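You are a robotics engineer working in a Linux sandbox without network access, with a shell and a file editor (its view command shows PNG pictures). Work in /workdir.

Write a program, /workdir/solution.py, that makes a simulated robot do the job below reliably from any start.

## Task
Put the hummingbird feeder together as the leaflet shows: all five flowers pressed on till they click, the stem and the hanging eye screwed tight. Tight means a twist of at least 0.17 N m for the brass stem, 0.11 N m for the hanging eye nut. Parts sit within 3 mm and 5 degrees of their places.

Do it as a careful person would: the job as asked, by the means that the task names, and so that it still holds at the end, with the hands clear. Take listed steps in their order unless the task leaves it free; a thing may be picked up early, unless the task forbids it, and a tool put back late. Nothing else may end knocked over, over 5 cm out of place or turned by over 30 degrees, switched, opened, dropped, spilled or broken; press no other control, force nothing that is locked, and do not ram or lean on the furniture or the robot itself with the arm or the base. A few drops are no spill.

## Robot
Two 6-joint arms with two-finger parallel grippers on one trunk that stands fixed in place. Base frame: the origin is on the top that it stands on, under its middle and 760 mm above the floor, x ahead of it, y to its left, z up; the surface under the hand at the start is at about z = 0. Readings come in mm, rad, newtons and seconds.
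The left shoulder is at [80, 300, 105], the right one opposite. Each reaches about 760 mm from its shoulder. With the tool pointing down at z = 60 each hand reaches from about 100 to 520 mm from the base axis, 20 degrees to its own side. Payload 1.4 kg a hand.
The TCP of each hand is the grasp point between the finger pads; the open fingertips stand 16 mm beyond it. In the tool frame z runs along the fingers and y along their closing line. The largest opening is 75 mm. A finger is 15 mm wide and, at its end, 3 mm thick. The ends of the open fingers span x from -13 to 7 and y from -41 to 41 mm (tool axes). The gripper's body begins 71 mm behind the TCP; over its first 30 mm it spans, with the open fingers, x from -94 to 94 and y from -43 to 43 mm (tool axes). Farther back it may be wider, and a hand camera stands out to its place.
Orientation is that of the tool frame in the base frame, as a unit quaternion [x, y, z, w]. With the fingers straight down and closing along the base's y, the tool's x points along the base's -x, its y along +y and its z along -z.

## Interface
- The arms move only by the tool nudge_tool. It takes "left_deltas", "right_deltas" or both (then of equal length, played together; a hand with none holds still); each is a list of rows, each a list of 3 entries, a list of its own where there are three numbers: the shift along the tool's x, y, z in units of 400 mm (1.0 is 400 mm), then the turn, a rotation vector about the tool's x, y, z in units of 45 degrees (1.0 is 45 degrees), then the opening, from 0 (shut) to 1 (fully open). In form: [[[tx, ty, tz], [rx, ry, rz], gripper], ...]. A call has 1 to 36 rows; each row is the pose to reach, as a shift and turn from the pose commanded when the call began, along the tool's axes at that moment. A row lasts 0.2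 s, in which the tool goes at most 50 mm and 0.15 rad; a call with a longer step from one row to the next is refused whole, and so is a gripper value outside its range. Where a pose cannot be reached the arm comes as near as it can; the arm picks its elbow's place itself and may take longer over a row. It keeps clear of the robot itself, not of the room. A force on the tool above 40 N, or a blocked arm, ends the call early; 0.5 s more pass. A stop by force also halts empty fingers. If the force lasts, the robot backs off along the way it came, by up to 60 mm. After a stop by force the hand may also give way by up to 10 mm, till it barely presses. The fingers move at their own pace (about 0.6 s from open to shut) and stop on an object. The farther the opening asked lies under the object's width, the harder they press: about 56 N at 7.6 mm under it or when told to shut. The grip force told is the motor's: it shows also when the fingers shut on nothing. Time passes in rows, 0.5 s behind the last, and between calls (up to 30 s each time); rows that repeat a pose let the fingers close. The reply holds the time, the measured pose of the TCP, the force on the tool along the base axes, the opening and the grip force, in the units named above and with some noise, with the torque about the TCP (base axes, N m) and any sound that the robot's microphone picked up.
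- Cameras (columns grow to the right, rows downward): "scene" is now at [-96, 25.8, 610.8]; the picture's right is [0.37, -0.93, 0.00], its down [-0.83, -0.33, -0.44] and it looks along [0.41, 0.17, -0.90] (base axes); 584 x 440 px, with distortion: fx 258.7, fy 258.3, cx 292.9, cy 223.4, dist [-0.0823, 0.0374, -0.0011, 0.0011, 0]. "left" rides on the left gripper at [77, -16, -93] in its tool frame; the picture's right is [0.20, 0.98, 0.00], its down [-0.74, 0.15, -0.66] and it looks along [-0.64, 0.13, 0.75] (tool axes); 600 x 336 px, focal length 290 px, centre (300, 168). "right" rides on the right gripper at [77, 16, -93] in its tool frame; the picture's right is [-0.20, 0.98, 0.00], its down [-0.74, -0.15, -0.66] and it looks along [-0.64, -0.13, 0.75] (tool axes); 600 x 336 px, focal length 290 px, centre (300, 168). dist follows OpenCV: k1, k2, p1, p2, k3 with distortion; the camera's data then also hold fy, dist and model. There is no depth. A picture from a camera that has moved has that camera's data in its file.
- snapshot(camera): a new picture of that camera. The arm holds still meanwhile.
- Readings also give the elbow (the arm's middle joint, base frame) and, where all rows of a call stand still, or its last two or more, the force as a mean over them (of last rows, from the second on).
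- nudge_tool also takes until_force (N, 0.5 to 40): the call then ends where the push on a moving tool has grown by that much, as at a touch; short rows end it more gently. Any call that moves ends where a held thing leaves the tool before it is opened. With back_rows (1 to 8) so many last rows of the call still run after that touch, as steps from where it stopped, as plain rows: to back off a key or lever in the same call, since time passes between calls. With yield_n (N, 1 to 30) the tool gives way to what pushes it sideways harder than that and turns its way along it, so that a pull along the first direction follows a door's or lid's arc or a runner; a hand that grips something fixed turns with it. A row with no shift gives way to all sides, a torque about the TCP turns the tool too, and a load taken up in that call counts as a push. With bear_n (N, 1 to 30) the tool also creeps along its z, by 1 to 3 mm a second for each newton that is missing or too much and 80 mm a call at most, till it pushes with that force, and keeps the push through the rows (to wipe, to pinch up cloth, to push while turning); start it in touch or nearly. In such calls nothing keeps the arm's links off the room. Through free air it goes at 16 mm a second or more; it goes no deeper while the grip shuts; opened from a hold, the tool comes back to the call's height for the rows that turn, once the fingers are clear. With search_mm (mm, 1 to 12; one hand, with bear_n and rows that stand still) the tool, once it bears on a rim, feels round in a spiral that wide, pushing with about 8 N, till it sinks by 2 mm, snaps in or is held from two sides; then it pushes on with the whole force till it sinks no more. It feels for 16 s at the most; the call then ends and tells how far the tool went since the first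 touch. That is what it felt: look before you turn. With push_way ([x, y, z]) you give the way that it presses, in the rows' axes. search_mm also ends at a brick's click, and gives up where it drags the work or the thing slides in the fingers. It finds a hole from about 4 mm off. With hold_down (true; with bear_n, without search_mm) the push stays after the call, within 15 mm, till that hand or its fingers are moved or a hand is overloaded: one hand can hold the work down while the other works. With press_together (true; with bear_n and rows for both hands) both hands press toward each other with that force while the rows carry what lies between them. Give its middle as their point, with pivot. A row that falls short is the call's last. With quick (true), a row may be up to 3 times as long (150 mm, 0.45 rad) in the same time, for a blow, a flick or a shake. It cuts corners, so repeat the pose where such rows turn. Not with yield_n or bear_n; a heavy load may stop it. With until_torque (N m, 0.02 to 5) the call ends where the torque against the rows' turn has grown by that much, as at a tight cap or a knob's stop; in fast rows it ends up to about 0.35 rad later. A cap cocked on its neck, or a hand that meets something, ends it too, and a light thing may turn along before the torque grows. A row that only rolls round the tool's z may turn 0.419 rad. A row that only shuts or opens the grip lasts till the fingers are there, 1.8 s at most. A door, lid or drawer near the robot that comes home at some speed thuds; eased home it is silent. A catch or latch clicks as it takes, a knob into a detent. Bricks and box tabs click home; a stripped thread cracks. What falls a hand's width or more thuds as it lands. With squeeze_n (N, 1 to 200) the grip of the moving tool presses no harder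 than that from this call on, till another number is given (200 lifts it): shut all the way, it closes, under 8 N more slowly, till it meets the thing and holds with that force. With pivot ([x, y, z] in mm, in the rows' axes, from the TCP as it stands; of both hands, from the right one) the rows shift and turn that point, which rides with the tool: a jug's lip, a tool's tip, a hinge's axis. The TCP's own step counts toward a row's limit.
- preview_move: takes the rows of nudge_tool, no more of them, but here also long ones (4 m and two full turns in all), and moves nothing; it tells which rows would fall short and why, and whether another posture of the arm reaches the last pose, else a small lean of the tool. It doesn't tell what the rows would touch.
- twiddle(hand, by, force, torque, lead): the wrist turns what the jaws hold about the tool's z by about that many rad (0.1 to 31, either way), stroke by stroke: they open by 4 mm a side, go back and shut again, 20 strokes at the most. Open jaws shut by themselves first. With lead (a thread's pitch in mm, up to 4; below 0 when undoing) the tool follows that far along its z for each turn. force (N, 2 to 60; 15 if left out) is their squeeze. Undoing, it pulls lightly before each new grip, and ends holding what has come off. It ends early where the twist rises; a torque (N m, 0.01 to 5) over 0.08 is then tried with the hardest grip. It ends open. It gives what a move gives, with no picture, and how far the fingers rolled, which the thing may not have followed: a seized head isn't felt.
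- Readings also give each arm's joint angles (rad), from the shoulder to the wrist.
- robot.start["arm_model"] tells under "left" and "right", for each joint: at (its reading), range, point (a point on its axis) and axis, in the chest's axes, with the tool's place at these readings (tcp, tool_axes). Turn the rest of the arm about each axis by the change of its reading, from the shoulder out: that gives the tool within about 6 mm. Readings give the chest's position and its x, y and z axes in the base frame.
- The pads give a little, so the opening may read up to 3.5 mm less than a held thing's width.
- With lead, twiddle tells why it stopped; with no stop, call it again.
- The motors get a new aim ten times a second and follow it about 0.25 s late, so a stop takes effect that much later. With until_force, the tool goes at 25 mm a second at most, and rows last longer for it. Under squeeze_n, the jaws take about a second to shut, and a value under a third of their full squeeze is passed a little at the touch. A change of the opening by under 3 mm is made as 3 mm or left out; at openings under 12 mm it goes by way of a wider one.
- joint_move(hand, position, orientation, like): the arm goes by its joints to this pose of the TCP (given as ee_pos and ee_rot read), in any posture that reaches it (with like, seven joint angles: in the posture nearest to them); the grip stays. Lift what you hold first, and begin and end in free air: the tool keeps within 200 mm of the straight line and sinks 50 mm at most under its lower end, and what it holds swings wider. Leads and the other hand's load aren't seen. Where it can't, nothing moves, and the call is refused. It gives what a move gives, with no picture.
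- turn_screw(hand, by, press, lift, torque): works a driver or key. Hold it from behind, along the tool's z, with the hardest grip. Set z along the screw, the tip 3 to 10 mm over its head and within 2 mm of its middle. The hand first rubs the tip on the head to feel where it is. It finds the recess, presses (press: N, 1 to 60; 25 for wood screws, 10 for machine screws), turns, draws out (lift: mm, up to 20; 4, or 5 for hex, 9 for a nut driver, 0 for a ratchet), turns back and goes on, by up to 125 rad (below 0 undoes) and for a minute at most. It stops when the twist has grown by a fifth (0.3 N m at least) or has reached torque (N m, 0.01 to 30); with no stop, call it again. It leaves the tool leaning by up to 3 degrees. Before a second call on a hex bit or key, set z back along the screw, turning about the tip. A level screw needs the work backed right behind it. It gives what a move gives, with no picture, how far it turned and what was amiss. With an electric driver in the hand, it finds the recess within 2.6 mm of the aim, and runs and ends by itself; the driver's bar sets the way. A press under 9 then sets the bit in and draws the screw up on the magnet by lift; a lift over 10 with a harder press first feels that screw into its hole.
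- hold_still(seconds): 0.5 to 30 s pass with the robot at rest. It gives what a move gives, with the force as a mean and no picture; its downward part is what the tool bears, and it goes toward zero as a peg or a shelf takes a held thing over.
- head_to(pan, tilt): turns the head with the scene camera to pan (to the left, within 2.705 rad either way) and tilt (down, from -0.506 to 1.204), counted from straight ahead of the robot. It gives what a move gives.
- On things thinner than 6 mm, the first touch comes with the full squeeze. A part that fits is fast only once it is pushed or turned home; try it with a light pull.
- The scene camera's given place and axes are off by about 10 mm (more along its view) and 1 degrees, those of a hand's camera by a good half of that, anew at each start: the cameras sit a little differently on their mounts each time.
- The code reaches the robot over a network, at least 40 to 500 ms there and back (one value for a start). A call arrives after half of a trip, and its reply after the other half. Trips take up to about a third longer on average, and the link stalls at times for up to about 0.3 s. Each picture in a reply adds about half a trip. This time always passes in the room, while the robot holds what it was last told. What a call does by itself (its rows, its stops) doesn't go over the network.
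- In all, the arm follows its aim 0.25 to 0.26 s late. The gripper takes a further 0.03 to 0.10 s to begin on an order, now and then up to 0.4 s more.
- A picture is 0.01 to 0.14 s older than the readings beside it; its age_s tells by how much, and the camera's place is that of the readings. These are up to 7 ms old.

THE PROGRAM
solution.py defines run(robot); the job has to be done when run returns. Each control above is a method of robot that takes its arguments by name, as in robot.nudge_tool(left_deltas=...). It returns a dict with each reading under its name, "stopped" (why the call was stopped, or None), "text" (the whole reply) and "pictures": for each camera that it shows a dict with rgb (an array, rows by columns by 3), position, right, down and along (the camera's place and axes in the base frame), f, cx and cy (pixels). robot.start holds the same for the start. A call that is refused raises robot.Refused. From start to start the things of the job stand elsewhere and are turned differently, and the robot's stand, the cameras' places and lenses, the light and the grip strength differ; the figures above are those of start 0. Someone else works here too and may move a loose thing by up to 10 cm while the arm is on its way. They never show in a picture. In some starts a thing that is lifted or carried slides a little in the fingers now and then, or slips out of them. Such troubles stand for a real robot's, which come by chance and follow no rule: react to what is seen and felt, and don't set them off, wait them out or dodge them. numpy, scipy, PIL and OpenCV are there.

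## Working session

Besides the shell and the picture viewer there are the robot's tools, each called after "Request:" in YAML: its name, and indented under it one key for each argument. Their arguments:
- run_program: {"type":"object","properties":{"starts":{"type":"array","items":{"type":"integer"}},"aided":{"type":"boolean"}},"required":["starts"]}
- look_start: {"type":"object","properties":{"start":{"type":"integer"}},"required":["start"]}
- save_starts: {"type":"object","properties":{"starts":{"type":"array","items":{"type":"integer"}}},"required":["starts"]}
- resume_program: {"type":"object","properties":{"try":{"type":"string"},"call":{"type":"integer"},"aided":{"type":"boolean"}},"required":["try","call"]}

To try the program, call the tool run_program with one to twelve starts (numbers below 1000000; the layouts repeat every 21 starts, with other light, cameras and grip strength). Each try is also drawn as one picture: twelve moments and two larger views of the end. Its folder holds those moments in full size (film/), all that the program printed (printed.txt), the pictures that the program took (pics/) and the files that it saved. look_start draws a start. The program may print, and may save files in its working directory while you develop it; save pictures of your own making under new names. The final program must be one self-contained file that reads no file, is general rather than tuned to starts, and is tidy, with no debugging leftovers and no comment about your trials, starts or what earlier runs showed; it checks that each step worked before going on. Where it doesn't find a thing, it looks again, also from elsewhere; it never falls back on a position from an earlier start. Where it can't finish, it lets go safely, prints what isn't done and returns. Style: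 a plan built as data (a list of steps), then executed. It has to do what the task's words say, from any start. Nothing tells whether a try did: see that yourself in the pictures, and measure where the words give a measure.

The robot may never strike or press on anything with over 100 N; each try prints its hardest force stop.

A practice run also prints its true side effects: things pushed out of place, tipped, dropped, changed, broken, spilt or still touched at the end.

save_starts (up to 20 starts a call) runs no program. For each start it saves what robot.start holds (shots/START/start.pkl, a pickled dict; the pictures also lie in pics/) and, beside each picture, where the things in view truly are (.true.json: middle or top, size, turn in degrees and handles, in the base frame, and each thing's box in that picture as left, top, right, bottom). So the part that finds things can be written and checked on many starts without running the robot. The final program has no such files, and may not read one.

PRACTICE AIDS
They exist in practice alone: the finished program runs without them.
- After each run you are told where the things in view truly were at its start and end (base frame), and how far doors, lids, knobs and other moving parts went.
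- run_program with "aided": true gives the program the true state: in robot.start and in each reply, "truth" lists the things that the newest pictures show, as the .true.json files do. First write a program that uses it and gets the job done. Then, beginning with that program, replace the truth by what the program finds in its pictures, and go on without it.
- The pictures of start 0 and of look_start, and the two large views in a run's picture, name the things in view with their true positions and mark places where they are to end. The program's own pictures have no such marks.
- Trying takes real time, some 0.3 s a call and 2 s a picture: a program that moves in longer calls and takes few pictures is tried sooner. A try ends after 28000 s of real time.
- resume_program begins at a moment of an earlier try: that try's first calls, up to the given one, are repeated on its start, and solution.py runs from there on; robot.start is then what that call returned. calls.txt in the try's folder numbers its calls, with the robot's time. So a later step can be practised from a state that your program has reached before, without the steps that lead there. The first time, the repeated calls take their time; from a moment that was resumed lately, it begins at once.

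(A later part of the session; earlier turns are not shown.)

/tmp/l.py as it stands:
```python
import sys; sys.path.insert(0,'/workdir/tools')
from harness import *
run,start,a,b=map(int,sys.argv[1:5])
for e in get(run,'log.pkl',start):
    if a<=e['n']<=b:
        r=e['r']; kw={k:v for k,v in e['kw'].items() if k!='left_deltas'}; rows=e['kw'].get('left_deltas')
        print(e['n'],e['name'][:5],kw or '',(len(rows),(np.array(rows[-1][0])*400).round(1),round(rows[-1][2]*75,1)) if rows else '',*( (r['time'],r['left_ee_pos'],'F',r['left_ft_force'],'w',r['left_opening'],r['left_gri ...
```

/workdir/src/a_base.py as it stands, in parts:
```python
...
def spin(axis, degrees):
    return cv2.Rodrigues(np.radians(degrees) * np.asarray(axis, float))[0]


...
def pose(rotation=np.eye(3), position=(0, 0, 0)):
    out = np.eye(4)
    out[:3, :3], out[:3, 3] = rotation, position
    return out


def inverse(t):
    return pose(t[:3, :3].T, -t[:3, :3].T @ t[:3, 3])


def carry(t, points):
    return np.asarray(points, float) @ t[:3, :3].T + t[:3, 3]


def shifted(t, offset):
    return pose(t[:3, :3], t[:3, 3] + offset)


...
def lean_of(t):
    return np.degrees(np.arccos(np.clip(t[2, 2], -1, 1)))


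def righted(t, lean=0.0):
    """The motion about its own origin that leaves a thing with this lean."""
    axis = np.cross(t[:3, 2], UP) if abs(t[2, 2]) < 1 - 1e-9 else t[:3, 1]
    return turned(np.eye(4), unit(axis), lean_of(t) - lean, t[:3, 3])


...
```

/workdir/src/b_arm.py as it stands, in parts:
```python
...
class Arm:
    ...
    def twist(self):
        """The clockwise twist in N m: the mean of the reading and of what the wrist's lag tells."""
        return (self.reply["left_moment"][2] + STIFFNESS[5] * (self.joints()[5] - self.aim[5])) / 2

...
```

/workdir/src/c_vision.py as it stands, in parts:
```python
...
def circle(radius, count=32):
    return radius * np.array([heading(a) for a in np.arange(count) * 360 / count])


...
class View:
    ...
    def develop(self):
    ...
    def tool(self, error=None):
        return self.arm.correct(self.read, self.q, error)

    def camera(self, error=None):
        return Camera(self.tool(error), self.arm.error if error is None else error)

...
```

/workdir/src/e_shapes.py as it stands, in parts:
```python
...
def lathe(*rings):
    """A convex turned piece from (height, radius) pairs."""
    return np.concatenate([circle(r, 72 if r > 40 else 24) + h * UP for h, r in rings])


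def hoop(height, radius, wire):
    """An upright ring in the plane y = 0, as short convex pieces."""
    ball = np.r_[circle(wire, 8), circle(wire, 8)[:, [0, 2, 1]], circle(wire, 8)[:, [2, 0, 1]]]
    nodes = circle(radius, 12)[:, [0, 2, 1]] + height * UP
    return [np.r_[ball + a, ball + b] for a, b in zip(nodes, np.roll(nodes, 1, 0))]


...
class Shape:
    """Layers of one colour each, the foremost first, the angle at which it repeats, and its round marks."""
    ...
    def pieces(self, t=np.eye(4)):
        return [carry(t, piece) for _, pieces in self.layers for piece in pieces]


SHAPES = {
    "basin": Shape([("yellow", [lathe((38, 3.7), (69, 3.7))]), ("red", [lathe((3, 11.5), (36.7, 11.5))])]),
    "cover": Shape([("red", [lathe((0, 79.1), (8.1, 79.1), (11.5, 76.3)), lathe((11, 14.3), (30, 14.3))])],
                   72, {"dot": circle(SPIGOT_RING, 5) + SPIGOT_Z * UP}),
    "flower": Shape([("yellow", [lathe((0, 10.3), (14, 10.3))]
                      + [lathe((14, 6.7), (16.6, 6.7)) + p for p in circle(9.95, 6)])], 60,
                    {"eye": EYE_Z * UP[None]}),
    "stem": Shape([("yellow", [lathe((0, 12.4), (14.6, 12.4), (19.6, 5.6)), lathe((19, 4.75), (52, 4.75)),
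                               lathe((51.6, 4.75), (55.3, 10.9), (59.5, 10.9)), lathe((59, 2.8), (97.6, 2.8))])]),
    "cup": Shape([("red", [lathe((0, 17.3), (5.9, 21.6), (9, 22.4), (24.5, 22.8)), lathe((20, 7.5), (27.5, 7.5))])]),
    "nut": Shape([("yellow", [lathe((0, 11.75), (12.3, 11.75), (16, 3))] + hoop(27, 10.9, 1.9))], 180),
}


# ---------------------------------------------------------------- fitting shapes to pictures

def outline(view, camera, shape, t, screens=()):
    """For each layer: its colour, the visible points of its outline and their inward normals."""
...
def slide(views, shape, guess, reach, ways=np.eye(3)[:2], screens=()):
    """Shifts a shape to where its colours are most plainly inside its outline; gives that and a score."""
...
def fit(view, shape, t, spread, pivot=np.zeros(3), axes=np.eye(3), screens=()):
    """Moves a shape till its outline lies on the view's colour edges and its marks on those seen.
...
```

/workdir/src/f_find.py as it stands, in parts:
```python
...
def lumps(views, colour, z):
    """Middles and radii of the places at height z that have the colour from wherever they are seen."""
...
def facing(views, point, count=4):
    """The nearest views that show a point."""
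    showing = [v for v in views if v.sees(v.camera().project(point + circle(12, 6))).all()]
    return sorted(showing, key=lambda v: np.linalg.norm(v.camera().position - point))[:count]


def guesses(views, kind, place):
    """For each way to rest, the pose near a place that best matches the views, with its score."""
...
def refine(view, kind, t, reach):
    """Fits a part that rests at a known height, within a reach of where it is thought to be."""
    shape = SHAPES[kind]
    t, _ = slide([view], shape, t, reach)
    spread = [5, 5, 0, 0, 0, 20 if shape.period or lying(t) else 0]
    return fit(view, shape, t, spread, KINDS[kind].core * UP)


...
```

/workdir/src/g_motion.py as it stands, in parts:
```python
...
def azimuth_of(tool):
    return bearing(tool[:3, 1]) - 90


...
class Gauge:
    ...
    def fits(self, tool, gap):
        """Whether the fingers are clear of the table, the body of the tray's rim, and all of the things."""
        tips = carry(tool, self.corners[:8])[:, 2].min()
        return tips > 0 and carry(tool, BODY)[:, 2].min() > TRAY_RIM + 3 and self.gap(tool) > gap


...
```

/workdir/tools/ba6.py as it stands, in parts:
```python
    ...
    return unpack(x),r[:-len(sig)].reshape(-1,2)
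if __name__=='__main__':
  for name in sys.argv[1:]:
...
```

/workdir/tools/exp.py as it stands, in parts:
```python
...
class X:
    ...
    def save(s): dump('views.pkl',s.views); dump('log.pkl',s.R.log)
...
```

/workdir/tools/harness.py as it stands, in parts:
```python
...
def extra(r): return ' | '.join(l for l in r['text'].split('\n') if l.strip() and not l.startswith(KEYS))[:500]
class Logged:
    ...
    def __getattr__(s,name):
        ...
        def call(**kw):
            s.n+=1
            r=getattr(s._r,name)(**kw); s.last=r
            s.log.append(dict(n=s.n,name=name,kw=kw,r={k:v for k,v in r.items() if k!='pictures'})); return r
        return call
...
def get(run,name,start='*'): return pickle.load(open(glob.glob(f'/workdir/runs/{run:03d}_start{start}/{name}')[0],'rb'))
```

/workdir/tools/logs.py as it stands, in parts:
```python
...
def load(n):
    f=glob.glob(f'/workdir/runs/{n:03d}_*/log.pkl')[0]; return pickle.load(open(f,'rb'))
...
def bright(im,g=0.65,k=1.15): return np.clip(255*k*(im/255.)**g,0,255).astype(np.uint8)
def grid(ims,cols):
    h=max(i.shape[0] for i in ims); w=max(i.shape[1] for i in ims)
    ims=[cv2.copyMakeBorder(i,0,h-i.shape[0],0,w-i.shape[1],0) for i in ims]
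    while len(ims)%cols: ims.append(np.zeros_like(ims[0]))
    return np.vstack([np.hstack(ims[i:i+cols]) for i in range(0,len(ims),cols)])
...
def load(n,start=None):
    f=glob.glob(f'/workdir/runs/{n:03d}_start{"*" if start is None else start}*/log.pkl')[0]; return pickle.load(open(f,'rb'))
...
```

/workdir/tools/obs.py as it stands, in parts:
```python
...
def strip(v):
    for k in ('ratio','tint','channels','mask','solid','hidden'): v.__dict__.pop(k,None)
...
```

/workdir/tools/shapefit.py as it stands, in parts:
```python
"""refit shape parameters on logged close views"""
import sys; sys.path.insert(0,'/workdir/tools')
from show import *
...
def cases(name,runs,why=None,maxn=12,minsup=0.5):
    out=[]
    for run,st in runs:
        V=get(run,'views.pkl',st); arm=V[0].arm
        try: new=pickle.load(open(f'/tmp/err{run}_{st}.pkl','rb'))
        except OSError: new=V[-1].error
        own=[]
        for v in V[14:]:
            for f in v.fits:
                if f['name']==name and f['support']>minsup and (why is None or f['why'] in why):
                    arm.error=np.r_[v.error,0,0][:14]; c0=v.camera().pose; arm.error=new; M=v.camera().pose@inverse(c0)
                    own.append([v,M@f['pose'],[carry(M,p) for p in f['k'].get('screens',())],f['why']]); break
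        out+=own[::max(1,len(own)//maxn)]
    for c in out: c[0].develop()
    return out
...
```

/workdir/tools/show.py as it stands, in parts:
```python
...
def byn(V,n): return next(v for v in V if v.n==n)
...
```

View /workdir/view/a.png

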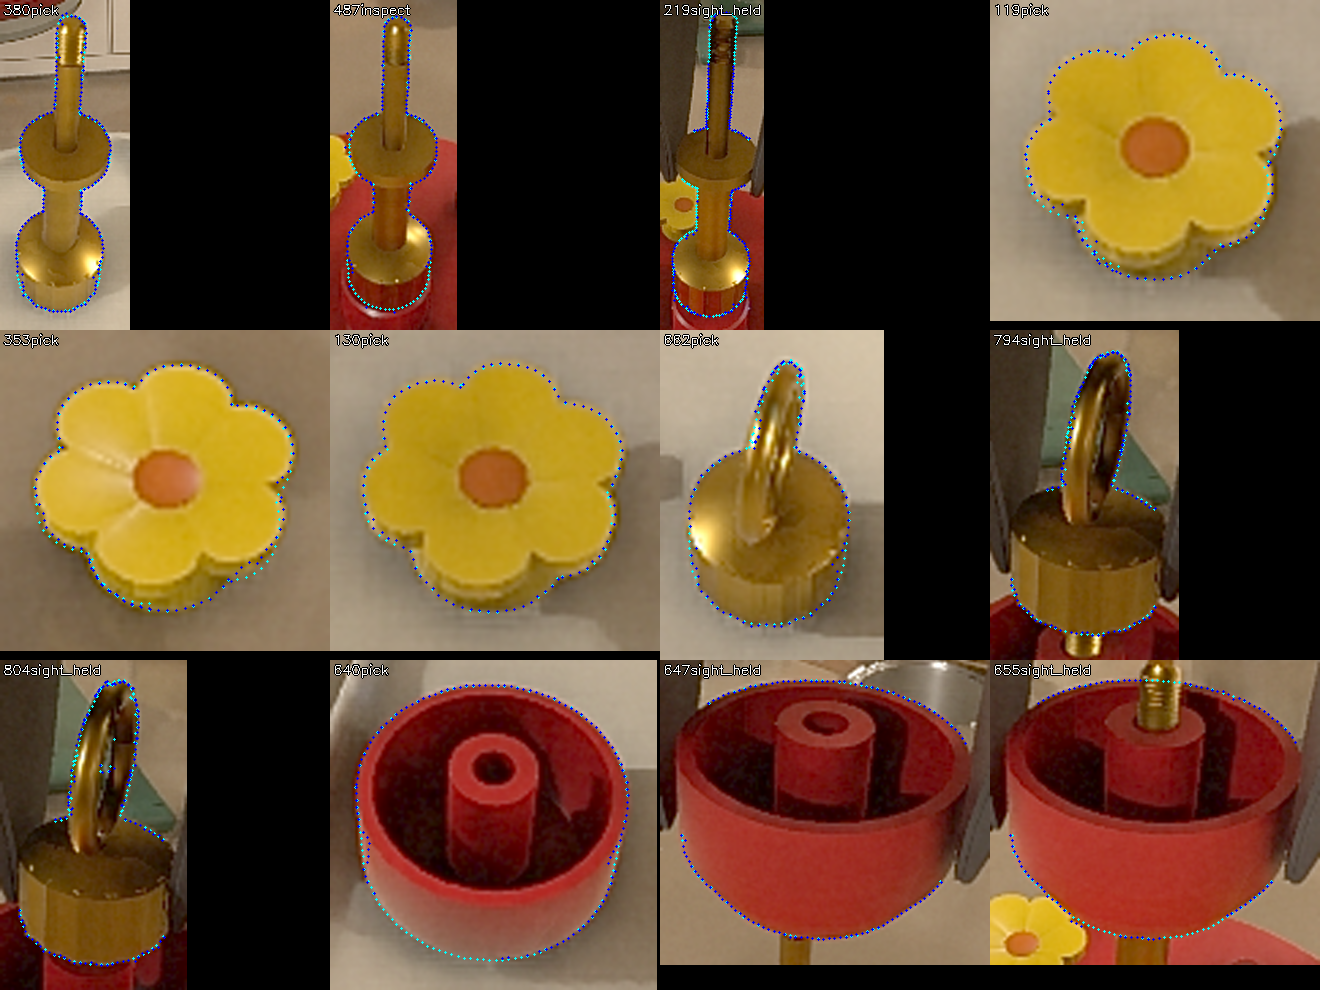

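```bash
cd /workdir; python3 - <<'EOF'
s=open('src/e_shapes.py').read()
a=s.index('SHAPES = {'); b=s.index('# ---------------------------------------------------------------- fitting')
s=s[:a]+'''SHAPES = {
    "basin": Shape([("yellow", [lathe((38.6, 3.9), (68.5, 3.9), (69, 3.4))]),
                    ("red", [lathe((4.5, 11.85), (36.5, 11.85))])]),
    "cover": Shape([("red", [lathe((0, 79.2), (8.1, 79.2), (11.5, 76.3)), lathe((11, 14.3), (30, 14.3))])],
                   72, {"dot": circle(SPIGOT_RING, 5) + SPIGOT_Z * UP}),
    "flower": Shape([("yellow", [lathe((0, 10.5), (14, 10.5))]
                      + [lathe((13.2, 6.75), (16.5, 6.75)) + p for p in circle(9.95, 6)])],
                    60, {"eye": EYE_Z * UP[None]}),
    "stem": Shape([("yellow", [lathe((0, 12.5), (14.2, 12.5), (19.6, 5.6)), lathe((19, 4.95), (52, 4.95)),
                               lathe((51.6, 4.95), (56.3, 11), (59.5, 11)),
                               lathe((59, 2.85), (97.3, 2.85), (97.6, 2.5))])]),
    "cup": Shape([("red", [lathe((0, 17.75), (6.1, 21.6), (7.5, 22.6), (24.2, 22.8)), lathe((20, 7.5), (27.5, 7.5))])]),
    "nut": Shape([("yellow", [lathe((0, 12.1), (11.1, 12.1), (16, 3))] + hoop(27, 11.1, 1.95))], 180),
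}


'''+s[b:]
open('src/e_shapes.py','w').write(s)
EOF
cat > tools/seated.py <<'EOF'
import sys,re; sys.path.insert(0,'/workdir/tools')
from shapefit import *
REST={s.kind:s.rest for s in PLAN}; ENTRY={s.kind:s.entry for s in PLAN}
def seated(R,spreads):
  for run,st in R:
    V=get(run,'views.pkl',st); arm=V[0].arm
    try: new=pickle.load(open(f'/tmp/err{run}_{st}.pkl','rb'))
    except OSError: new=V[-1].error
    txt=open(glob.glob(f'/workdir/runs/{run:03d}_start{st}/dev.txt')[0]).read()
    for n,kind in re.findall(r'\[(\d+)\] SEATED (\w+)',txt):
        if kind=='cover': continue
        for v in (V[V.index(byn(V,int(n)))-1],byn(V,int(n))):
            if len(v.fits)<2: continue
            arm.error=np.r_[v.error,0,0][:14]; c0=v.camera().pose; arm.error=new; M=v.camera().pose@inverse(c0); v.develop()
            f=v.fits[0]; h=fit(v,SHAPES[kind],M@f['pose'],[2,1,2,.3,1.5,15*bool(SHAPES[kind].period)],f['a'][1],M[:3,:3]@f['a'][2])
            g=v.fits[1]; sc=SHAPES[kind].pieces(h.pose); out=''
            for sp in spreads:
                t=M@g['pose']; t=righted(t)@t; t=shifted(t,(sp[0]-t[2,3])*UP); t,_=slide([v],g['shape'],t,4,screens=sc)
                b=fit(v,g['shape'],t,[3,3,sp[1],sp[2],sp[2],5],g['a'][1],screens=sc)
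                az=azimuth_of(v.tool()); seat=g['a'][1]*[1,1,0]+REST[kind]*UP
                d=spin(UP,-az)@(h.pose[:3,3]-carry(b.pose,g['a'][1])+(ENTRY[kind]-REST[kind])*UP)
                out+=f' | {d.round(1)} z{b.pose[2,3]:.1f} l{lean_of(b.pose):.1f} s{b.support:.2f}'
            print(run,v.n,kind,'SEAT' if v.n==int(n) else 'hovr','%.2f l%.1f'%(h.support,lean_of(h.pose)),out); strip(v)
if __name__=='__main__': seated([tuple(map(int,a.split(':'))) for a in sys.argv[1:]],[(0,3,.15),(0,3,1.)])
EOF
python3 tools/seated.py 29:7 30:7 | grep SEAT
```

```text
29 91 flower SEAT 1.00 l1.7  | [0.8 0.3 0.3] z1.0 l0.0 s0.75 | [0.8 0.3 0.3] z1.0 l0.1 s0.75
29 119 flower SEAT 0.99 l1.1  | [-2.  -0.4  2.1] z-0.3 l0.4 s0.87 | [-1.9 -0.4  2.1] z-0.3 l0.4 s0.88
29 146 flower SEAT 0.99 l2.3  | [-0.9  0.   1.5] z-0.0 l0.1 s0.85 | [-0.9  0.1  1.5] z-0.0 l0.1 s0.86
29 173 flower SEAT 0.96 l1.7  | [-0.7  0.2  0.9] z0.3 l0.2 s0.88 | [-0.7  0.2  0.9] z0.3 l0.2 s0.88
29 196 flower SEAT 0.91 l1.2  | [-0.7 -0.3  1.3] z0.6 l0.1 s0.80 | [-0.7 -0.3  1.3] z0.6 l0.1 s0.80
29 238 stem SEAT 0.70 l1.8  | [ 0.8 -0.5  0.8] z1.1 l0.1 s0.93 | [ 0.8 -0.4  0.8] z1.1 l0.2 s0.92
30 134 flower SEAT 1.00 l1.4  | [1.2 1.  0.1] z3.1 l0.6 s0.78 | [0.3 0.4 0.8] z1.9 l1.2 s0.72
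30 162 flower SEAT 0.97 l1.2  | [-1.4 -0.2  2.2] z1.4 l1.0 s0.84 | [-1.4 -0.2  2.1] z1.3 l1.0 s0.82
30 189 flower SEAT 0.99 l1.4  | [-1.   0.2  1.6] z2.0 l0.4 s0.85 | [-1.   0.2  1.6] z2.0 l0.5 s0.85
30 343 flower SEAT 1.00 l1.5  | [-0.9 -0.6  2. ] z2.1 l0.6 s0.67 | [-1.  -0.5  2.1] z2.1 l0.6 s0.67
30 370 flower SEAT 1.00 l1.6  | [-0.3 -0.3  0.9] z2.7 l0.6 s0.60 | [-0.3 -0.3  0.9] z2.7 l0.7 s0.59
30 393 stem SEAT 0.70 l2.2  | [-0.4 -0.5  1.2] z2.9 l0.4 s0.57 | [-0.4 -0.5  1.2] z2.9 l0.5 s0.57
30 655 cup SEAT 0.75 l0.5  | [-1.6  0.5  0.7] z2.8 l0.8 s0.54 | [-1.5  0.5  0.8] z2.7 l0.8 s0.55
30 804 nut SEAT 0.85 l3.4  | [ 2.2  0.2 -0.7] z3.0 l1.0 s0.55 | [ 2.2  0.2 -0.7] z3.0 l1.1 s0.55
```

```bash
cd /workdir; cat > /tmp/t19.py <<'EOF'
import sys; sys.path.insert(0,'/workdir/tools')
from shapefit import *
V=get(30,'views.pkl',7); arm=V[0].arm; arm.error=pickle.load(open('/tmp/err30_7.pkl','rb'))
ims=[]
for a,b in ((202,231),(232,262),(490,520),(666,695)):
    W=[v for v in V if a<=v.n<=b]
    for v in W: v.develop()
    print(a,len(W),[(m.round().tolist(),round(float(r))) for m,r in lumps(W,'red',39)])
    for m,r in lumps(W,'red',39):
        if r>24:
            near=facing(W,m); print('  near',[v.n for v in near])
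            for g in guesses(near,'cover',m-11*UP):
                print('  ',round(g[0],1),g[2][:3,3],[round(refine(v,'cover',g[2],4).support,2) for v in near])
    if a==490: ims=[cv2.resize(bright(v.rgb)[::-1,::-1],(400,224)) for v in W]
    for v in W: strip(v)
save('a.png',grid(ims,3))
EOF
python3 /tmp/t19.py
```

```text
202 13 [([172.0, -76.0, 39.0], 37), ([204.0, -20.0, 39.0], 46), ([238.0, -92.0, 39.0], 5), ([246.0, -118.0, 39.0], 4), ([392.0, 244.0, 39.0], 18), ([498.0, 50.0, 39.0], 24), ([498.0, 144.0, 39.0], 11)]
  near [231, 225, 229, 206]
   -3.9 [193.17 -58.36  28.  ] [np.float64(0.51), np.float64(0.65), np.float64(0.89), np.float64(0.58)]
  near [225, 229, 206]
   -10.3 [214.58 -41.17  28.  ] [np.float64(0.65), np.float64(0.06), np.float64(0.58)]
232 15 [([194.0, -38.0, 39.0], 58), ([394.0, 242.0, 39.0], 17), ([498.0, 48.0, 39.0], 23), ([498.0, 146.0, 39.0], 9)]
  near [262, 233, 254, 258]
   22.9 [202.82 -55.64  28.  ] [np.float64(0.6), np.float64(0.44), np.float64(0.31), np.float64(0.81)]
490 13 [([170.0, -112.0, 39.0], 7), ([190.0, -70.0, 39.0], 11), ([196.0, -102.0, 39.0], 7), ([214.0, -52.0, 39.0], 15), ([228.0, -8.0, 39.0], 33), ([320.0, 268.0, 39.0], 17), ([498.0, 56.0, 39.0], 23), ([498.0, 150.0, 39.0], 9)]
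  near [509, 515, 517, 494]
   -13.1 [217.42 -13.29  28.  ] [0.0, 0.0, np.float64(0.12), np.float64(0.11)]
666 13 [([186.0, -102.0, 39.0], 14), ([190.0, -70.0, 39.0], 15), ([208.0, -56.0, 39.0], 16), ([238.0, -22.0, 39.0], 34), ([498.0, 56.0, 39.0], 23), ([498.0, 152.0, 39.0], 9)]
  near [685, 693, 670]
   -7.9 [216.83 -41.4   28.  ] [0.0, np.float64(0.67), np.float64(0.79)]
```

View /workdir/view/a.png

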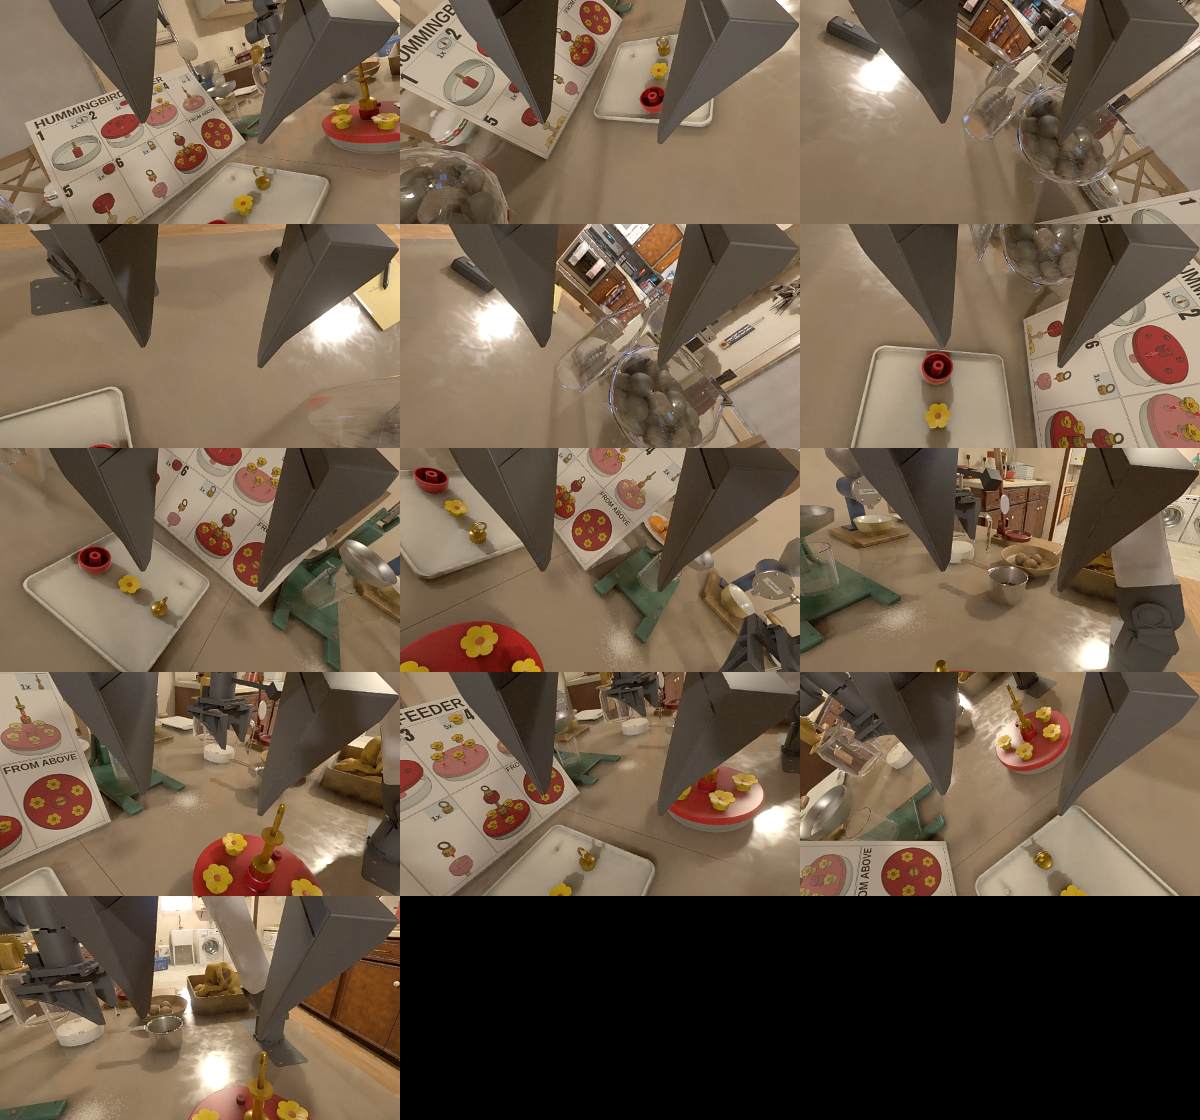

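```bash
cd /workdir; python3 - <<'EOF'
import sys; sys.path.insert(0,'/workdir/tools')
from harness import *
L=[e for e in get(30,'log.pkl',7) if 'time' in e['r']]
for a,b in zip(L,L[1:]):
    if 'until_torque' in b['kw'] and (b['n']<420 or 805<b['n']<830):
        R=np.array([r[1] for r in b['kw']['left_deltas']])*np.pi/4; print(b['n'],len(R),round(b['r']['time']-a['r']['time'],1),np.linalg.norm(R[-1]).round(2),np.linalg.norm(R[0]).round(3),extra(b['r']))
EOF
python3 /tmp/l.py 30 7 471 482;python3 /tmp/l.py 30 7 912 927; sed -n 185,197p runs/030_start7/calls.txt | cut -c1-200
cat > solution.py <<'EOF'
import sys; sys.path.insert(0,'/workdir/tools')
from harness import *
import cv2
def run(robot):
    def rep(r): print(r['time'],r['left_ee_pos'],r['left_ft_force'],r['left_moment'],r['left_opening'],r['left_grip_force'],extra(r))
    def snap(n):
        r=robot.snapshot(camera='left'); print([(t['name'][-5:],t['centre'],t['tilt'],t['yaw']) for t in r['truth'] if 'feeder ' in t['name'] or 'port' in t['name']])
        cv2.imwrite(f'p{n}.png',r['pictures']['left']['rgb'][::-1,::-1,::-1])
    rep(robot.start); snap(0)
    for i,w in enumerate((30,35,40,45)):
        rep(robot.nudge_tool(left_deltas=[[[0,0,0],[0,0,0],w/75]]*3)); snap(i+1)
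EOF
```

```text
395 22 7.0 2.28 0.12 
401 33 12.0 2.82 0.106 
407 33 12.8 2.82 0.106 
413 33 9.6 2.82 0.106 
419 33 11.6 2.82 0.106 
806 21 7.3 1.75 0.093 
812 25 9.5 2.1 0.096 
818 22 8.2 2.1 0.107 
824 22 7.1 2.1 0.107 
471 nudge {'squeeze_n': 200} (3, array([0, 0, 0]), 0.0) 1042.0 [202.4, -58.2, 131.5] F [-1.8, 2.2, -0.3] w 20.5 54.2 
472 nudge  (5, array([ 2.8,  6.9, 24.1]), 0.0) 1043.6 [202.8, -58.1, 130.6] F [-0.3, -1.1, 10.7] w 20.5 54.1 
473 nudge {'until_torque': 0.12} (33, array([ 6.2,  2.2, -1.2]), 0.0) 1050.8 [201.8, -53.2, 130.7] F [0.2, -0.8, 1.4] w 20.5 54.0 stopped in row 25 (left hand): the torque grew by the amount asked; the commanded pose is now the me
474 nudge  (2, array([ 0., -0.,  0.]), 0.0) 1051.8 [201.7, -53.2, 130.7] F [0.8, 0.7, 1.1] w 20.5 54.5 
475 nudge  (3, array([0, 0, 0]), 35.0) 1053.2 [201.6, -53.2, 130.7] F [0.9, -0.5, 2.1] w 35.3 0.0 
476 nudge  (26, array([-2.7,  3.4,  4.8]), 35.0) 1059.0 [201.5, -58.4, 126.7] F [-0.6, -0.2, -0.1] w 35.3 0.1 
477 nudge {'squeeze_n': 200} (3, array([0, 0, 0]), 0.0) 1060.3 [201.6, -58.3, 126.5] F [-2.5, 5.2, 0.7] w 20.5 54.4 
478 nudge {'squeeze_n': 200} (3, array([0, 0, 0]), 0.0) 1061.5 [201.6, -58.3, 126.5] F [-2.7, 3.6, 0.0] w 20.5 53.5 
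479 nudge  (6, array([ 3.9, 10.1, 33.5]), 0.0) 1063.3 [201.3, -58.2, 125.0] F [-1.4, 4.0, 9.9] w 20.5 54.2 
480 nudge  (2, array([2.8, 0.6, 0.1]), 0.0) 1064.3 [201.1, -58.4, 125.1] F [0.7, -3.8, 16.2] w 20.5 54.1 
481 nudge  (2, array([ 0.6,  1. , -2. ]), 0.0) 1065.2 [200.7, -58.4, 125.0] F [-0.3, -3.4, 14.3] w 20.5 54.2 
482 nudge  (2, array([-3.4, -1. ,  0.1]), 0.0) 1066.2 [201.2, -58.1, 124.9] F [-2.7, 3.8, 9.5] w 20.5 53.7 
912 nudge {'squeeze_n': 30} (3, array([0, 0, 0]), 0.0) 2009.9 [200.0, -57.8, 166.8] F [-0.5, 5.5, -0.9] w 22.8 26.5 
913 nudge  (5, array([12.1,  7.4, 22. ]), 0.0) 2011.5 [199.9, -57.7, 165.4] F [-0.2, 2.8, 6.6] w 22.8 26.1 
914 nudge {'until_torque': 0.12} (25, array([-7.6,  6.6,  1.7]), 0.0) 2013.9 [201.2, -56.4, 166.3] F [-0.1, 1.0, -0.1] w 22.8 25.5 stopped in row 5 (left hand): the torque grew by the amount asked; the commanded pose is now the mea
915 nudge  (2, array([0., 0., 0.]), 0.0) 2014.9 [201.2, -56.3, 166.3] F [0.3, 1.8, 0.8] w 22.8 26.0 
916 nudge  (3, array([0, 0, 0]), 36.8) 2016.3 [200.8, -55.8, 165.9] F [-1.4, 4.1, -2.4] w 36.9 0.1 
917 nudge  (6, array([ 1.3, -1. ,  2.2]), 36.8) 2018.1 [200.4, -56.3, 163.8] F [-1.3, 5.0, -3.1] w 36.9 0.1 
918 nudge {'squeeze_n': 30} (3, array([0, 0, 0]), 0.0) 2020.0 [200.7, -57.6, 163.9] F [0.0, 1.6, 0.1] w 22.4 26.4 
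919 nudge {'squeeze_n': 200} (3, array([0, 0, 0]), 0.0) 2021.2 [200.4, -57.7, 163.9] F [-0.4, 2.9, -0.5] w 22.4 52.9 
920 nudge  (6, array([16.9, 10.7, 30.3]), 0.0) 2023.0 [201.2, -57.7, 162.2] F [0.6, -2.7, 15.9] w 22.4 52.2 
921 nudge  (2, array([ 0.6,  2.5, -1. ]), 0.0) 2024.0 [201.0, -57.5, 162.0] F [0.5, -2.0, 14.6] w 22.0 51.8 
922 nudge  (2, array([-1.1,  1.6,  0.6]), 0.0) 2024.9 [201.5, -57.0, 161.8] F [-0.8, -2.6, 15.6] w 22.0 50.6 
923 nudge  (2, array([0.4, 0.7, 0.1]), 0.0) 2025.9 [201.4, -56.8, 161.7] F [0.1, -2.3, 15.4] w 22.0 50.4 
924 nudge  (2, array([0.4, 0.7, 0.1]), 0.0) 2026.9 [201.4, -56.7, 161.7] F [-0.1, -0.5, 11.3] w 22.0 51.3 
925 nudge  (2, array([0.4, 0.6, 0.1]), 0.0) 2027.9 [201.3, -56.7, 161.6] F [0.3, -2.8, 14.5] w 22.0 51.2 
926 nudge  (2, array([0.4, 0.6, 0.1]), 0.0) 2028.8 [201.3, -56.2, 161.7] F [0.6, -3.0, 13.9] w 22.0 50.0 
927 nudge  (2, array([-0.1, -3.5,  0.7]), 0.0) 2029.8 [199.7, -56.7, 161.3] F [-0.2, 4.7, 9.5] w 22.0 50.9 
185 376.8 s nudge_tool
186 378.8 s nudge_tool
187 380.0 s nudge_tool
188 380.9 s nudge_tool
189 381.0 s snapshot
190 382.3 s nudge_tool
191 383.5 s nudge_tool
192 384.7 s nudge_tool
193 386.6 s nudge_tool
194 388.0 s nudge_tool
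195 389.4 s nudge_tool
196 391.3 s nudge_tool
197 391.4 s snapshot
```

Request:
resume_program:
  try: "030_start7"
  call: 193
  aided: true

```text
start 7: the program ran to its end; ended at 392 s after 9 calls; force stops 0; side effects: none; picture: runs/031_start7/film.png
truly, at the start (base frame, mm): feeder basin middle [344.0, -86.0, 35.0], turned -89.0 degrees; feeder cover middle [321.0, 417.0, 15.0], turned -97.0 degrees; ant moat cup middle [400.0, 237.0, 18.0], turned -90.0 degrees; yellow flower port middle [268.0, 262.0, 13.0], turned 0.0 degrees; yellow flower port middle [268.0, 201.0, 13.0], turned 0.0 degrees; yellow flower port middle [268.0, 140.0, 13.0], turned 0.0 degrees; yellow flower port middle [328.0, 262.0, 13.0], turned 0.0 degrees; yellow flower port middle [328.0, 201.0, 13.0], turned 0.0 degrees; brass stem middle [400.0, 142.0, 53.0], turned 0.0 degrees; hanging eye nut middle [330.0, 140.0, 24.0], turned 0.0 degrees; cup of rice middle [340.0, -330.0, 26.0], turned 0.0 degrees; tray of feeder parts middle [340.0, 202.0, 8.0], turned -90.0 degrees; cream jug middle [500.0, -420.0, 73.0], turned -160.0 degrees; hummingbird feeder leaflet middle [589.0, 190.0, 133.0], turned -97.0 degrees; walnut middle [298.0, -459.0, 23.0], turned -150.0 degrees; walnut middle [334.0, -480.0, 23.0], turned 90.0 degrees
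truly, at the end (base frame, mm): feeder basin middle [202.0, -59.0, 35.0], turned -57.0 degrees; feeder cover middle [202.0, -58.0, 43.0], turned -117.0 degrees; yellow flower port middle [149.0, 136.0, 9.0], turned 122.0 degrees; yellow flower port middle [238.0, -22.0, 49.0], turned -35.0 degrees; yellow flower port middle [268.0, 140.0, 13.0], turned 0.0 degrees; yellow flower port middle [247.0, -82.0, 49.0], turned -34.0 degrees; yellow flower port middle [328.0, 201.0, 13.0], turned 0.0 degrees; hanging eye nut middle [330.0, 140.0, 24.0], turned 0.0 degrees; cup of rice middle [340.0, -330.0, 26.0], turned 0.0 degrees; cream jug middle [500.0, -420.0, 73.0], turned -160.0 degrees; walnut middle [298.0, -459.0, 23.0], turned -150.0 degrees; walnut middle [334.0, -480.0, 23.0], turned 90.0 degrees; nut bowl middle [310.0, -480.0, 21.0], turned 0.0 degrees; tray of feeder parts middle [340.0, 202.0, 8.0], turned -90.0 degrees; juice glass middle [592.0, -120.0, 54.0], turned -90.0 degrees; citrus press middle [593.0, -120.0, 111.0], turned -90.0 degrees
386.6 [185.2, 34.3, 64.6] [2.7, -1.4, 3.6] [-0.11, 0.11, 0.02] 31.2 26.9 
[('basin', [184.0, -20.0, 35.0], 0, -111.0), ('cover', [183.0, -19.0, 43.0], 0, -152.0), (' port', [190.0, 31.0, 49.0], 1, -68.0), (' port', [233.0, -10.0, 49.0], 0, -69.0), (' port', [268.0, 140.0, 13.0], 0, 0.0), (' port', [207.0, -64.0, 49.0], 0, -69.0), (' port', [328.0, 201.0, 13.0], 0, 0.0), ('parts', [340.0, 202.0, 8.0], 0, -90.0)]
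388.2 [185.0, 30.3, 63.2] [0.3, 0.2, 1.3] [-0.05, 0.05, -0.02] 29.6 0.0 heard: pop, thud
[('basin', [202.0, -59.0, 35.0], 0, -57.0), ('cover', [202.0, -58.0, 43.0], 0, -117.0), (' port', [149.0, 136.0, 9.0], 180, 122.0), (' port', [238.0, -22.0, 49.0], 0, -35.0), (' port', [268.0, 140.0, 13.0], 0, 0.0), (' port', [247.0, -82.0, 49.0], 0, -34.0), (' port', [328.0, 201.0, 13.0], 0, 0.0), ('parts', [340.0, 202.0, 8.0], 0, -90.0)]
389.8 [184.8, 31.5, 62.7] [1.2, -1.7, 1.3] [-0.05, 0.04, 0.0] 34.6 0.0 
[('basin', [202.0, -59.0, 35.0], 0, -57.0), ('cover', [202.0, -58.0, 43.0], 0, -117.0), (' port', [149.0, 136.0, 9.0], 180, 122.0), (' port', [238.0, -22.0, 49.0], 0, -35.0), (' port', [268.0, 140.0, 13.0], 0, 0.0), (' port', [247.0, -82.0, 49.0], 0, -34.0), (' port', [328.0, 201.0, 13.0], 0, 0.0), ('parts', [340.0, 202.0, 8.0], 0, -90.0)]
391.1 [184.4, 31.9, 62.4] [-0.3, 0.4, -0.7] [-0.06, 0.0, 0.0] 39.5 0.0 
[('basin', [202.0, -59.0, 35.0], 0, -57.0), ('cover', [202.0, -58.0, 43.0], 0, -117.0), (' port', [149.0, 136.0, 9.0], 180, 122.0), (' port', [238.0, -22.0, 49.0], 0, -35.0), (' port', [268.0, 140.0, 13.0], 0, 0.0), (' port', [247.0, -82.0, 49.0], 0, -34.0), (' port', [328.0, 201.0, 13.0], 0, 0.0), ('parts', [340.0, 202.0, 8.0], 0, -90.0)]
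392.4 [184.4, 32.2, 62.2] [2.2, -1.8, 1.8] [-0.04, 0.04, -0.09] 44.8 0.1 
[('basin', [202.0, -59.0, 35.0], 0, -57.0), ('cover', [202.0, -58.0, 43.0], 0, -117.0), (' port', [149.0, 136.0, 9.0], 180, 122.0), (' port', [238.0, -22.0, 49.0], 0, -35.0), (' port', [268.0, 140.0, 13.0], 0, 0.0), (' port', [247.0, -82.0, 49.0], 0, -34.0), (' port', [328.0, 201.0, 13.0], 0, 0.0), ('parts', [340.0, 202.0, 8.0], 0, -90.0)]
```

```bash
cd /workdir; python3 - <<'EOF'
import sys; sys.path.insert(0,'/workdir/tools')
from show import *
V=get(30,'views.pkl',7)
a=cv2.imread('runs/031_start7/p0.png')[:,:,::-1]; b=cv2.imread('runs/031_start7/p1.png')[:,:,::-1]
c=[byn(V,n).rgb[::-1,::-1] for n in (189,162,134,370)]
z=lambda i:cv2.resize(bright(i)[60:260,170:400],None,fx=2,fy=2,interpolation=cv2.INTER_CUBIC)
save('a.png',grid([z(i) for i in [a,b]+c],3))
EOF
python3 /tmp/l.py 30 7 163 167;python3 /tmp/l.py 30 7 344 349;python3 /tmp/l.py 30 7 371 376; python3 /tmp/l.py 29 7 192 202
```

```text
163 nudge  (3, array([ 5.8, -0.3,  9.5]), 0.0) 340.0 [228.4, -6.6, 62.5] F [-0.4, 1.6, 9.3] w 31.2 26.3 
164 nudge  (3, array([ 4.6, -0.2,  7.6]), 0.0) 341.3 [228.4, -6.7, 61.7] F [-1.7, 3.1, 11.9] w 31.2 27.1 
165 nudge  (3, array([ 4.6, -0.2,  7.5]), 0.0) 342.4 [229.2, -5.5, 61.0] F [-1.0, -0.1, 16.9] w 31.2 27.1 heard: snap
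166 nudge  (7, array([-16.4,   0.7, -31.4]), 0.0) 344.4 [229.0, -5.9, 62.7] F [0.1, -0.1, 1.5] w 31.2 26.4 
167 nudge  (3, array([0, 0, 0]), 45.0) 345.8 [229.0, -5.8, 62.7] F [-0.5, 0.4, 0.9] w 44.8 0.0 
344 nudge  (3, array([5.5, 0.5, 8.8]), 0.0) 660.6 [171.8, -12.1, 65.0] F [1.6, -2.4, 10.4] w 31.2 27.2 
345 nudge  (3, array([4.4, 0.4, 7. ]), 0.0) 661.8 [171.9, -12.0, 64.3] F [0.5, -0.9, 13.5] w 31.2 26.8 
346 nudge  (3, array([4.4, 0.4, 7. ]), 0.0) 663.1 [171.3, -11.7, 63.3] F [-0.5, 3.4, 14.8] w 31.2 26.9 heard: snap
347 nudge  (7, array([-15.9,  -1.4, -29.1]), 0.0) 665.0 [171.9, -12.9, 64.4] F [-0.5, 4.4, 0.3] w 31.2 27.3 
348 nudge  (3, array([0, 0, 0]), 45.0) 666.4 [172.0, -12.8, 63.9] F [-0.6, 2.2, -0.2] w 44.8 0.1 
349 nudge  (3, array([ -5.9,  -0.2, -25.9]), 45.0) 667.6 [171.5, -11.9, 79.0] F [1.2, -0.3, -2.9] w 44.8 0.0 
371 nudge  (3, array([ 5.3,  0.9, 10.8]), 0.0) 701.7 [147.7, -66.1, 68.4] F [1.2, -4.3, 12.0] w 31.2 26.8 
372 nudge  (3, array([4.2, 0.7, 8.6]), 0.0) 702.9 [147.9, -65.9, 67.7] F [1.2, -4.4, 15.1] w 31.2 26.5 
373 nudge  (3, array([4.3, 0.7, 8.6]), 0.0) 704.1 [148.1, -65.6, 66.7] F [0.1, 0.1, 18.1] w 31.2 27.0 heard: snap
374 nudge  (7, array([-14.8,  -2.4, -35.6]), 0.0) 706.0 [148.0, -65.9, 68.8] F [-0.5, 0.9, 1.7] w 31.2 26.7 
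375 nudge  (3, array([0, 0, 0]), 45.0) 707.4 [148.1, -65.9, 68.7] F [0.1, -0.8, 1.4] w 44.8 0.0 
376 nudge  (3, array([ -5.1,  -0.2, -23.7]), 45.0) 708.6 [148.1, -64.8, 80.1] F [0.4, 1.3, -1.8] w 44.8 0.0 
192 nudge  (4, array([ 1.6, -0.6,  9.4]), 0.0) 367.5 [143.4, -50.8, 78.0] F [0.6, 0.0, 2.5] w 31.2 27.2 
193 nudge  (7, array([ 1.1, -0.1,  7.9]), 0.0) 369.4 [142.4, -51.3, 71.4] F [1.3, 0.2, 1.8] w 31.2 26.5 
194 nudge  (3, array([3.2, 0.5, 6.1]), 0.0) 370.6 [142.3, -51.2, 68.6] F [-0.2, 3.2, 3.4] w 31.2 27.6 
195 nudge  (2, array([ 0.2, -0. ,  1.5]), 0.0) 371.6 [142.2, -51.3, 68.6] F [0.5, 1.6, 5.0] w 31.2 26.9 
196 snaps {'camera': 'left'}  taken
197 nudge  (3, array([ 5.5,  0.9, 10.1]), 0.0) 373.0 [142.6, -51.4, 67.4] F [0.4, -3.2, 10.7] w 31.2 27.3 
198 nudge  (3, array([4.4, 0.7, 8. ]), 0.0) 374.2 [142.9, -51.0, 66.9] F [1.0, -4.3, 14.3] w 31.2 26.8 
199 nudge  (3, array([4.4, 0.7, 8. ]), 0.0) 375.3 [142.3, -50.7, 65.7] F [-0.5, -0.1, 16.7] w 31.2 26.8 heard: snap
200 nudge  (7, array([-15.4,  -2.4, -33.3]), 0.0) 377.3 [142.0, -51.3, 67.7] F [0.6, -1.0, 2.2] w 31.2 26.8 
201 nudge  (3, array([0, 0, 0]), 45.0) 378.7 [142.4, -51.4, 67.2] F [0.4, -0.5, 0.9] w 44.8 0.0 
202 nudge  (3, array([ -5.4,  -0.1, -24.9]), 45.0) 379.9 [142.2, -50.8, 81.2] F [0.2, -0.4, -2.6] w 44.8 0.1 
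```

View /workdir/view/a.png

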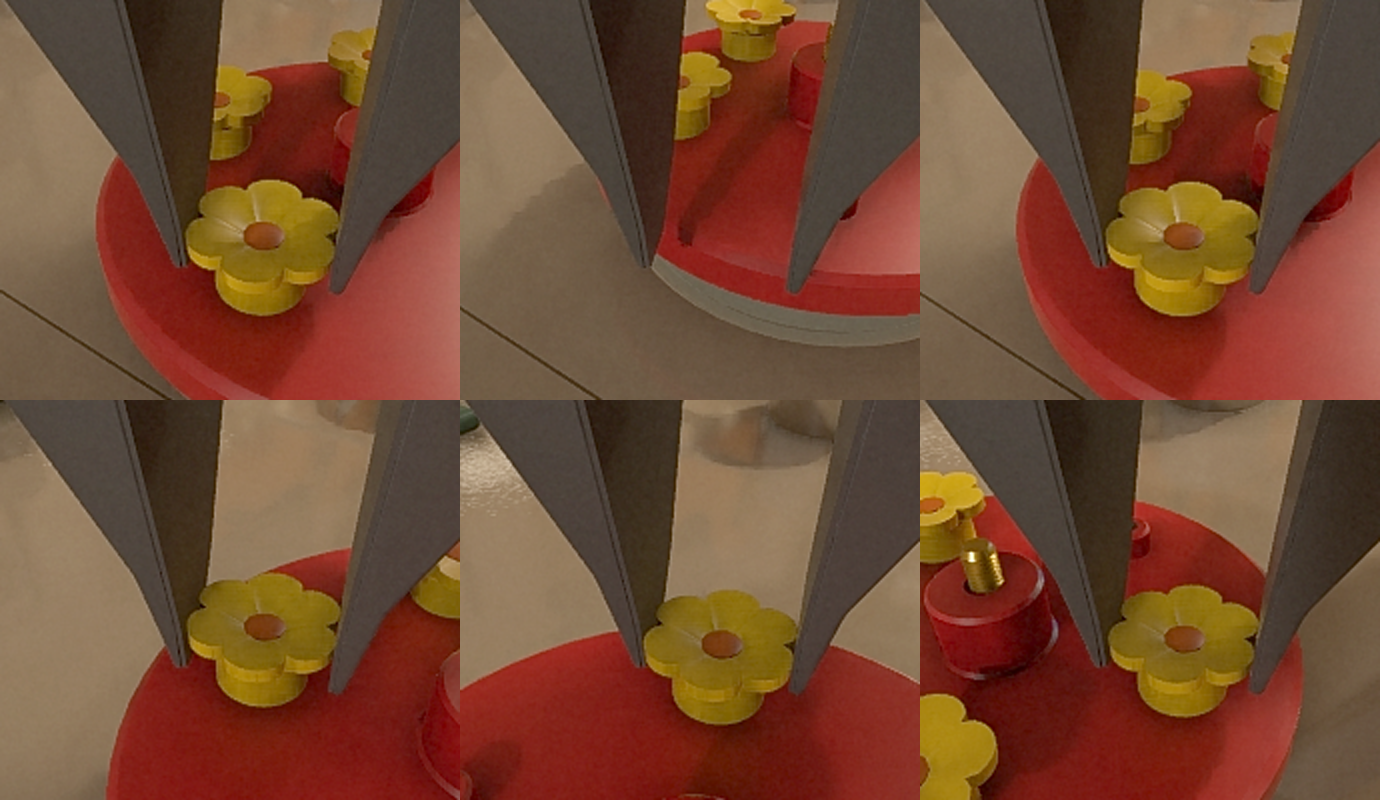

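```bash
cd /workdir; cat > solution.py <<'EOF'
import sys; sys.path.insert(0,'/workdir/tools')
from harness import *
def run(robot):
    def rep(r): print(r['time'],r['left_ee_pos'],r['left_ft_force'],r['left_moment'],r['left_opening'],r['left_grip_force'],extra(r))
    rep(robot.hold_still(seconds=3))
    for s in (20,12,6,3): rep(robot.nudge_tool(left_deltas=[[[0,0,0],[0,0,0],0]]*3,squeeze_n=s))
    rep(robot.nudge_tool(left_deltas=[[[0,0,0],[0,0,0],45/75]]*3))
EOF
```

```text
(no output)
```

Request:
resume_program:
  try: "030_start7"
  call: 193
  aided: true

```text
start 7: the program ran to its end; ended at 396 s after 6 calls; force stops 0; side effects: none; picture: runs/032_start7/film.png
truly, at the start (base frame, mm): feeder basin middle [344.0, -86.0, 35.0], turned -89.0 degrees; feeder cover middle [321.0, 417.0, 15.0], turned -97.0 degrees; ant moat cup middle [400.0, 237.0, 18.0], turned -90.0 degrees; yellow flower port middle [268.0, 262.0, 13.0], turned 0.0 degrees; yellow flower port middle [268.0, 201.0, 13.0], turned 0.0 degrees; yellow flower port middle [268.0, 140.0, 13.0], turned 0.0 degrees; yellow flower port middle [328.0, 262.0, 13.0], turned 0.0 degrees; yellow flower port middle [328.0, 201.0, 13.0], turned 0.0 degrees; brass stem middle [400.0, 142.0, 53.0], turned 0.0 degrees; hanging eye nut middle [330.0, 140.0, 24.0], turned 0.0 degrees; cup of rice middle [340.0, -330.0, 26.0], turned 0.0 degrees; tray of feeder parts middle [340.0, 202.0, 8.0], turned -90.0 degrees; cream jug middle [500.0, -420.0, 73.0], turned -160.0 degrees; hummingbird feeder leaflet middle [589.0, 190.0, 133.0], turned -97.0 degrees; walnut middle [298.0, -459.0, 23.0], turned -150.0 degrees; walnut middle [334.0, -480.0, 23.0], turned 90.0 degrees
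truly, at the end (base frame, mm): feeder basin middle [202.0, -59.0, 35.0], turned -57.0 degrees; feeder cover middle [202.0, -59.0, 43.0], turned -118.0 degrees; yellow flower port middle [209.0, 68.0, 12.0], turned -140.0 degrees; yellow flower port middle [238.0, -23.0, 49.0], turned -35.0 degrees; yellow flower port middle [268.0, 140.0, 13.0], turned 0.0 degrees; yellow flower port middle [247.0, -82.0, 49.0], turned -35.0 degrees; yellow flower port middle [328.0, 201.0, 13.0], turned 0.0 degrees; hanging eye nut middle [330.0, 140.0, 24.0], turned 0.0 degrees; cup of rice middle [340.0, -330.0, 26.0], turned 0.0 degrees; cream jug middle [500.0, -420.0, 73.0], turned -160.0 degrees; walnut middle [298.0, -459.0, 23.0], turned -150.0 degrees; walnut middle [334.0, -480.0, 23.0], turned 90.0 degrees; nut bowl middle [310.0, -480.0, 21.0], turned 0.0 degrees; tray of feeder parts middle [340.0, 202.0, 8.0], turned -90.0 degrees; juice glass middle [592.0, -120.0, 54.0], turned -90.0 degrees; citrus press middle [593.0, -120.0, 111.0], turned -90.0 degrees
390.2 [184.4, 32.8, 62.2] [1.3, -0.8, 1.0] [-0.02, 0.01, 0.0] 0.4 0.2 heard: pop
390.7 [184.4, 32.8, 62.2] [1.1, 0.2, 1.3] [-0.05, -0.01, -0.01] 0.4 0.2 stopped in row 1 (left hand): the held thing left the tool; the commanded pose is now the measured one
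391.8 [184.5, 32.9, 62.3] [0.7, 0.0, 0.3] [-0.04, 0.01, -0.01] 0.4 0.1 
393.0 [184.5, 32.9, 62.3] [0.3, -0.3, -0.4] [0.01, -0.01, 0.01] 0.4 0.2 
394.2 [184.5, 32.9, 62.3] [-0.2, -0.2, 0.6] [0.0, 0.02, 0.03] 0.4 0.1 
395.8 [184.5, 32.9, 62.3] [-0.2, -0.6, -0.6] [-0.02, -0.02, 0.03] 44.5 0.1
```

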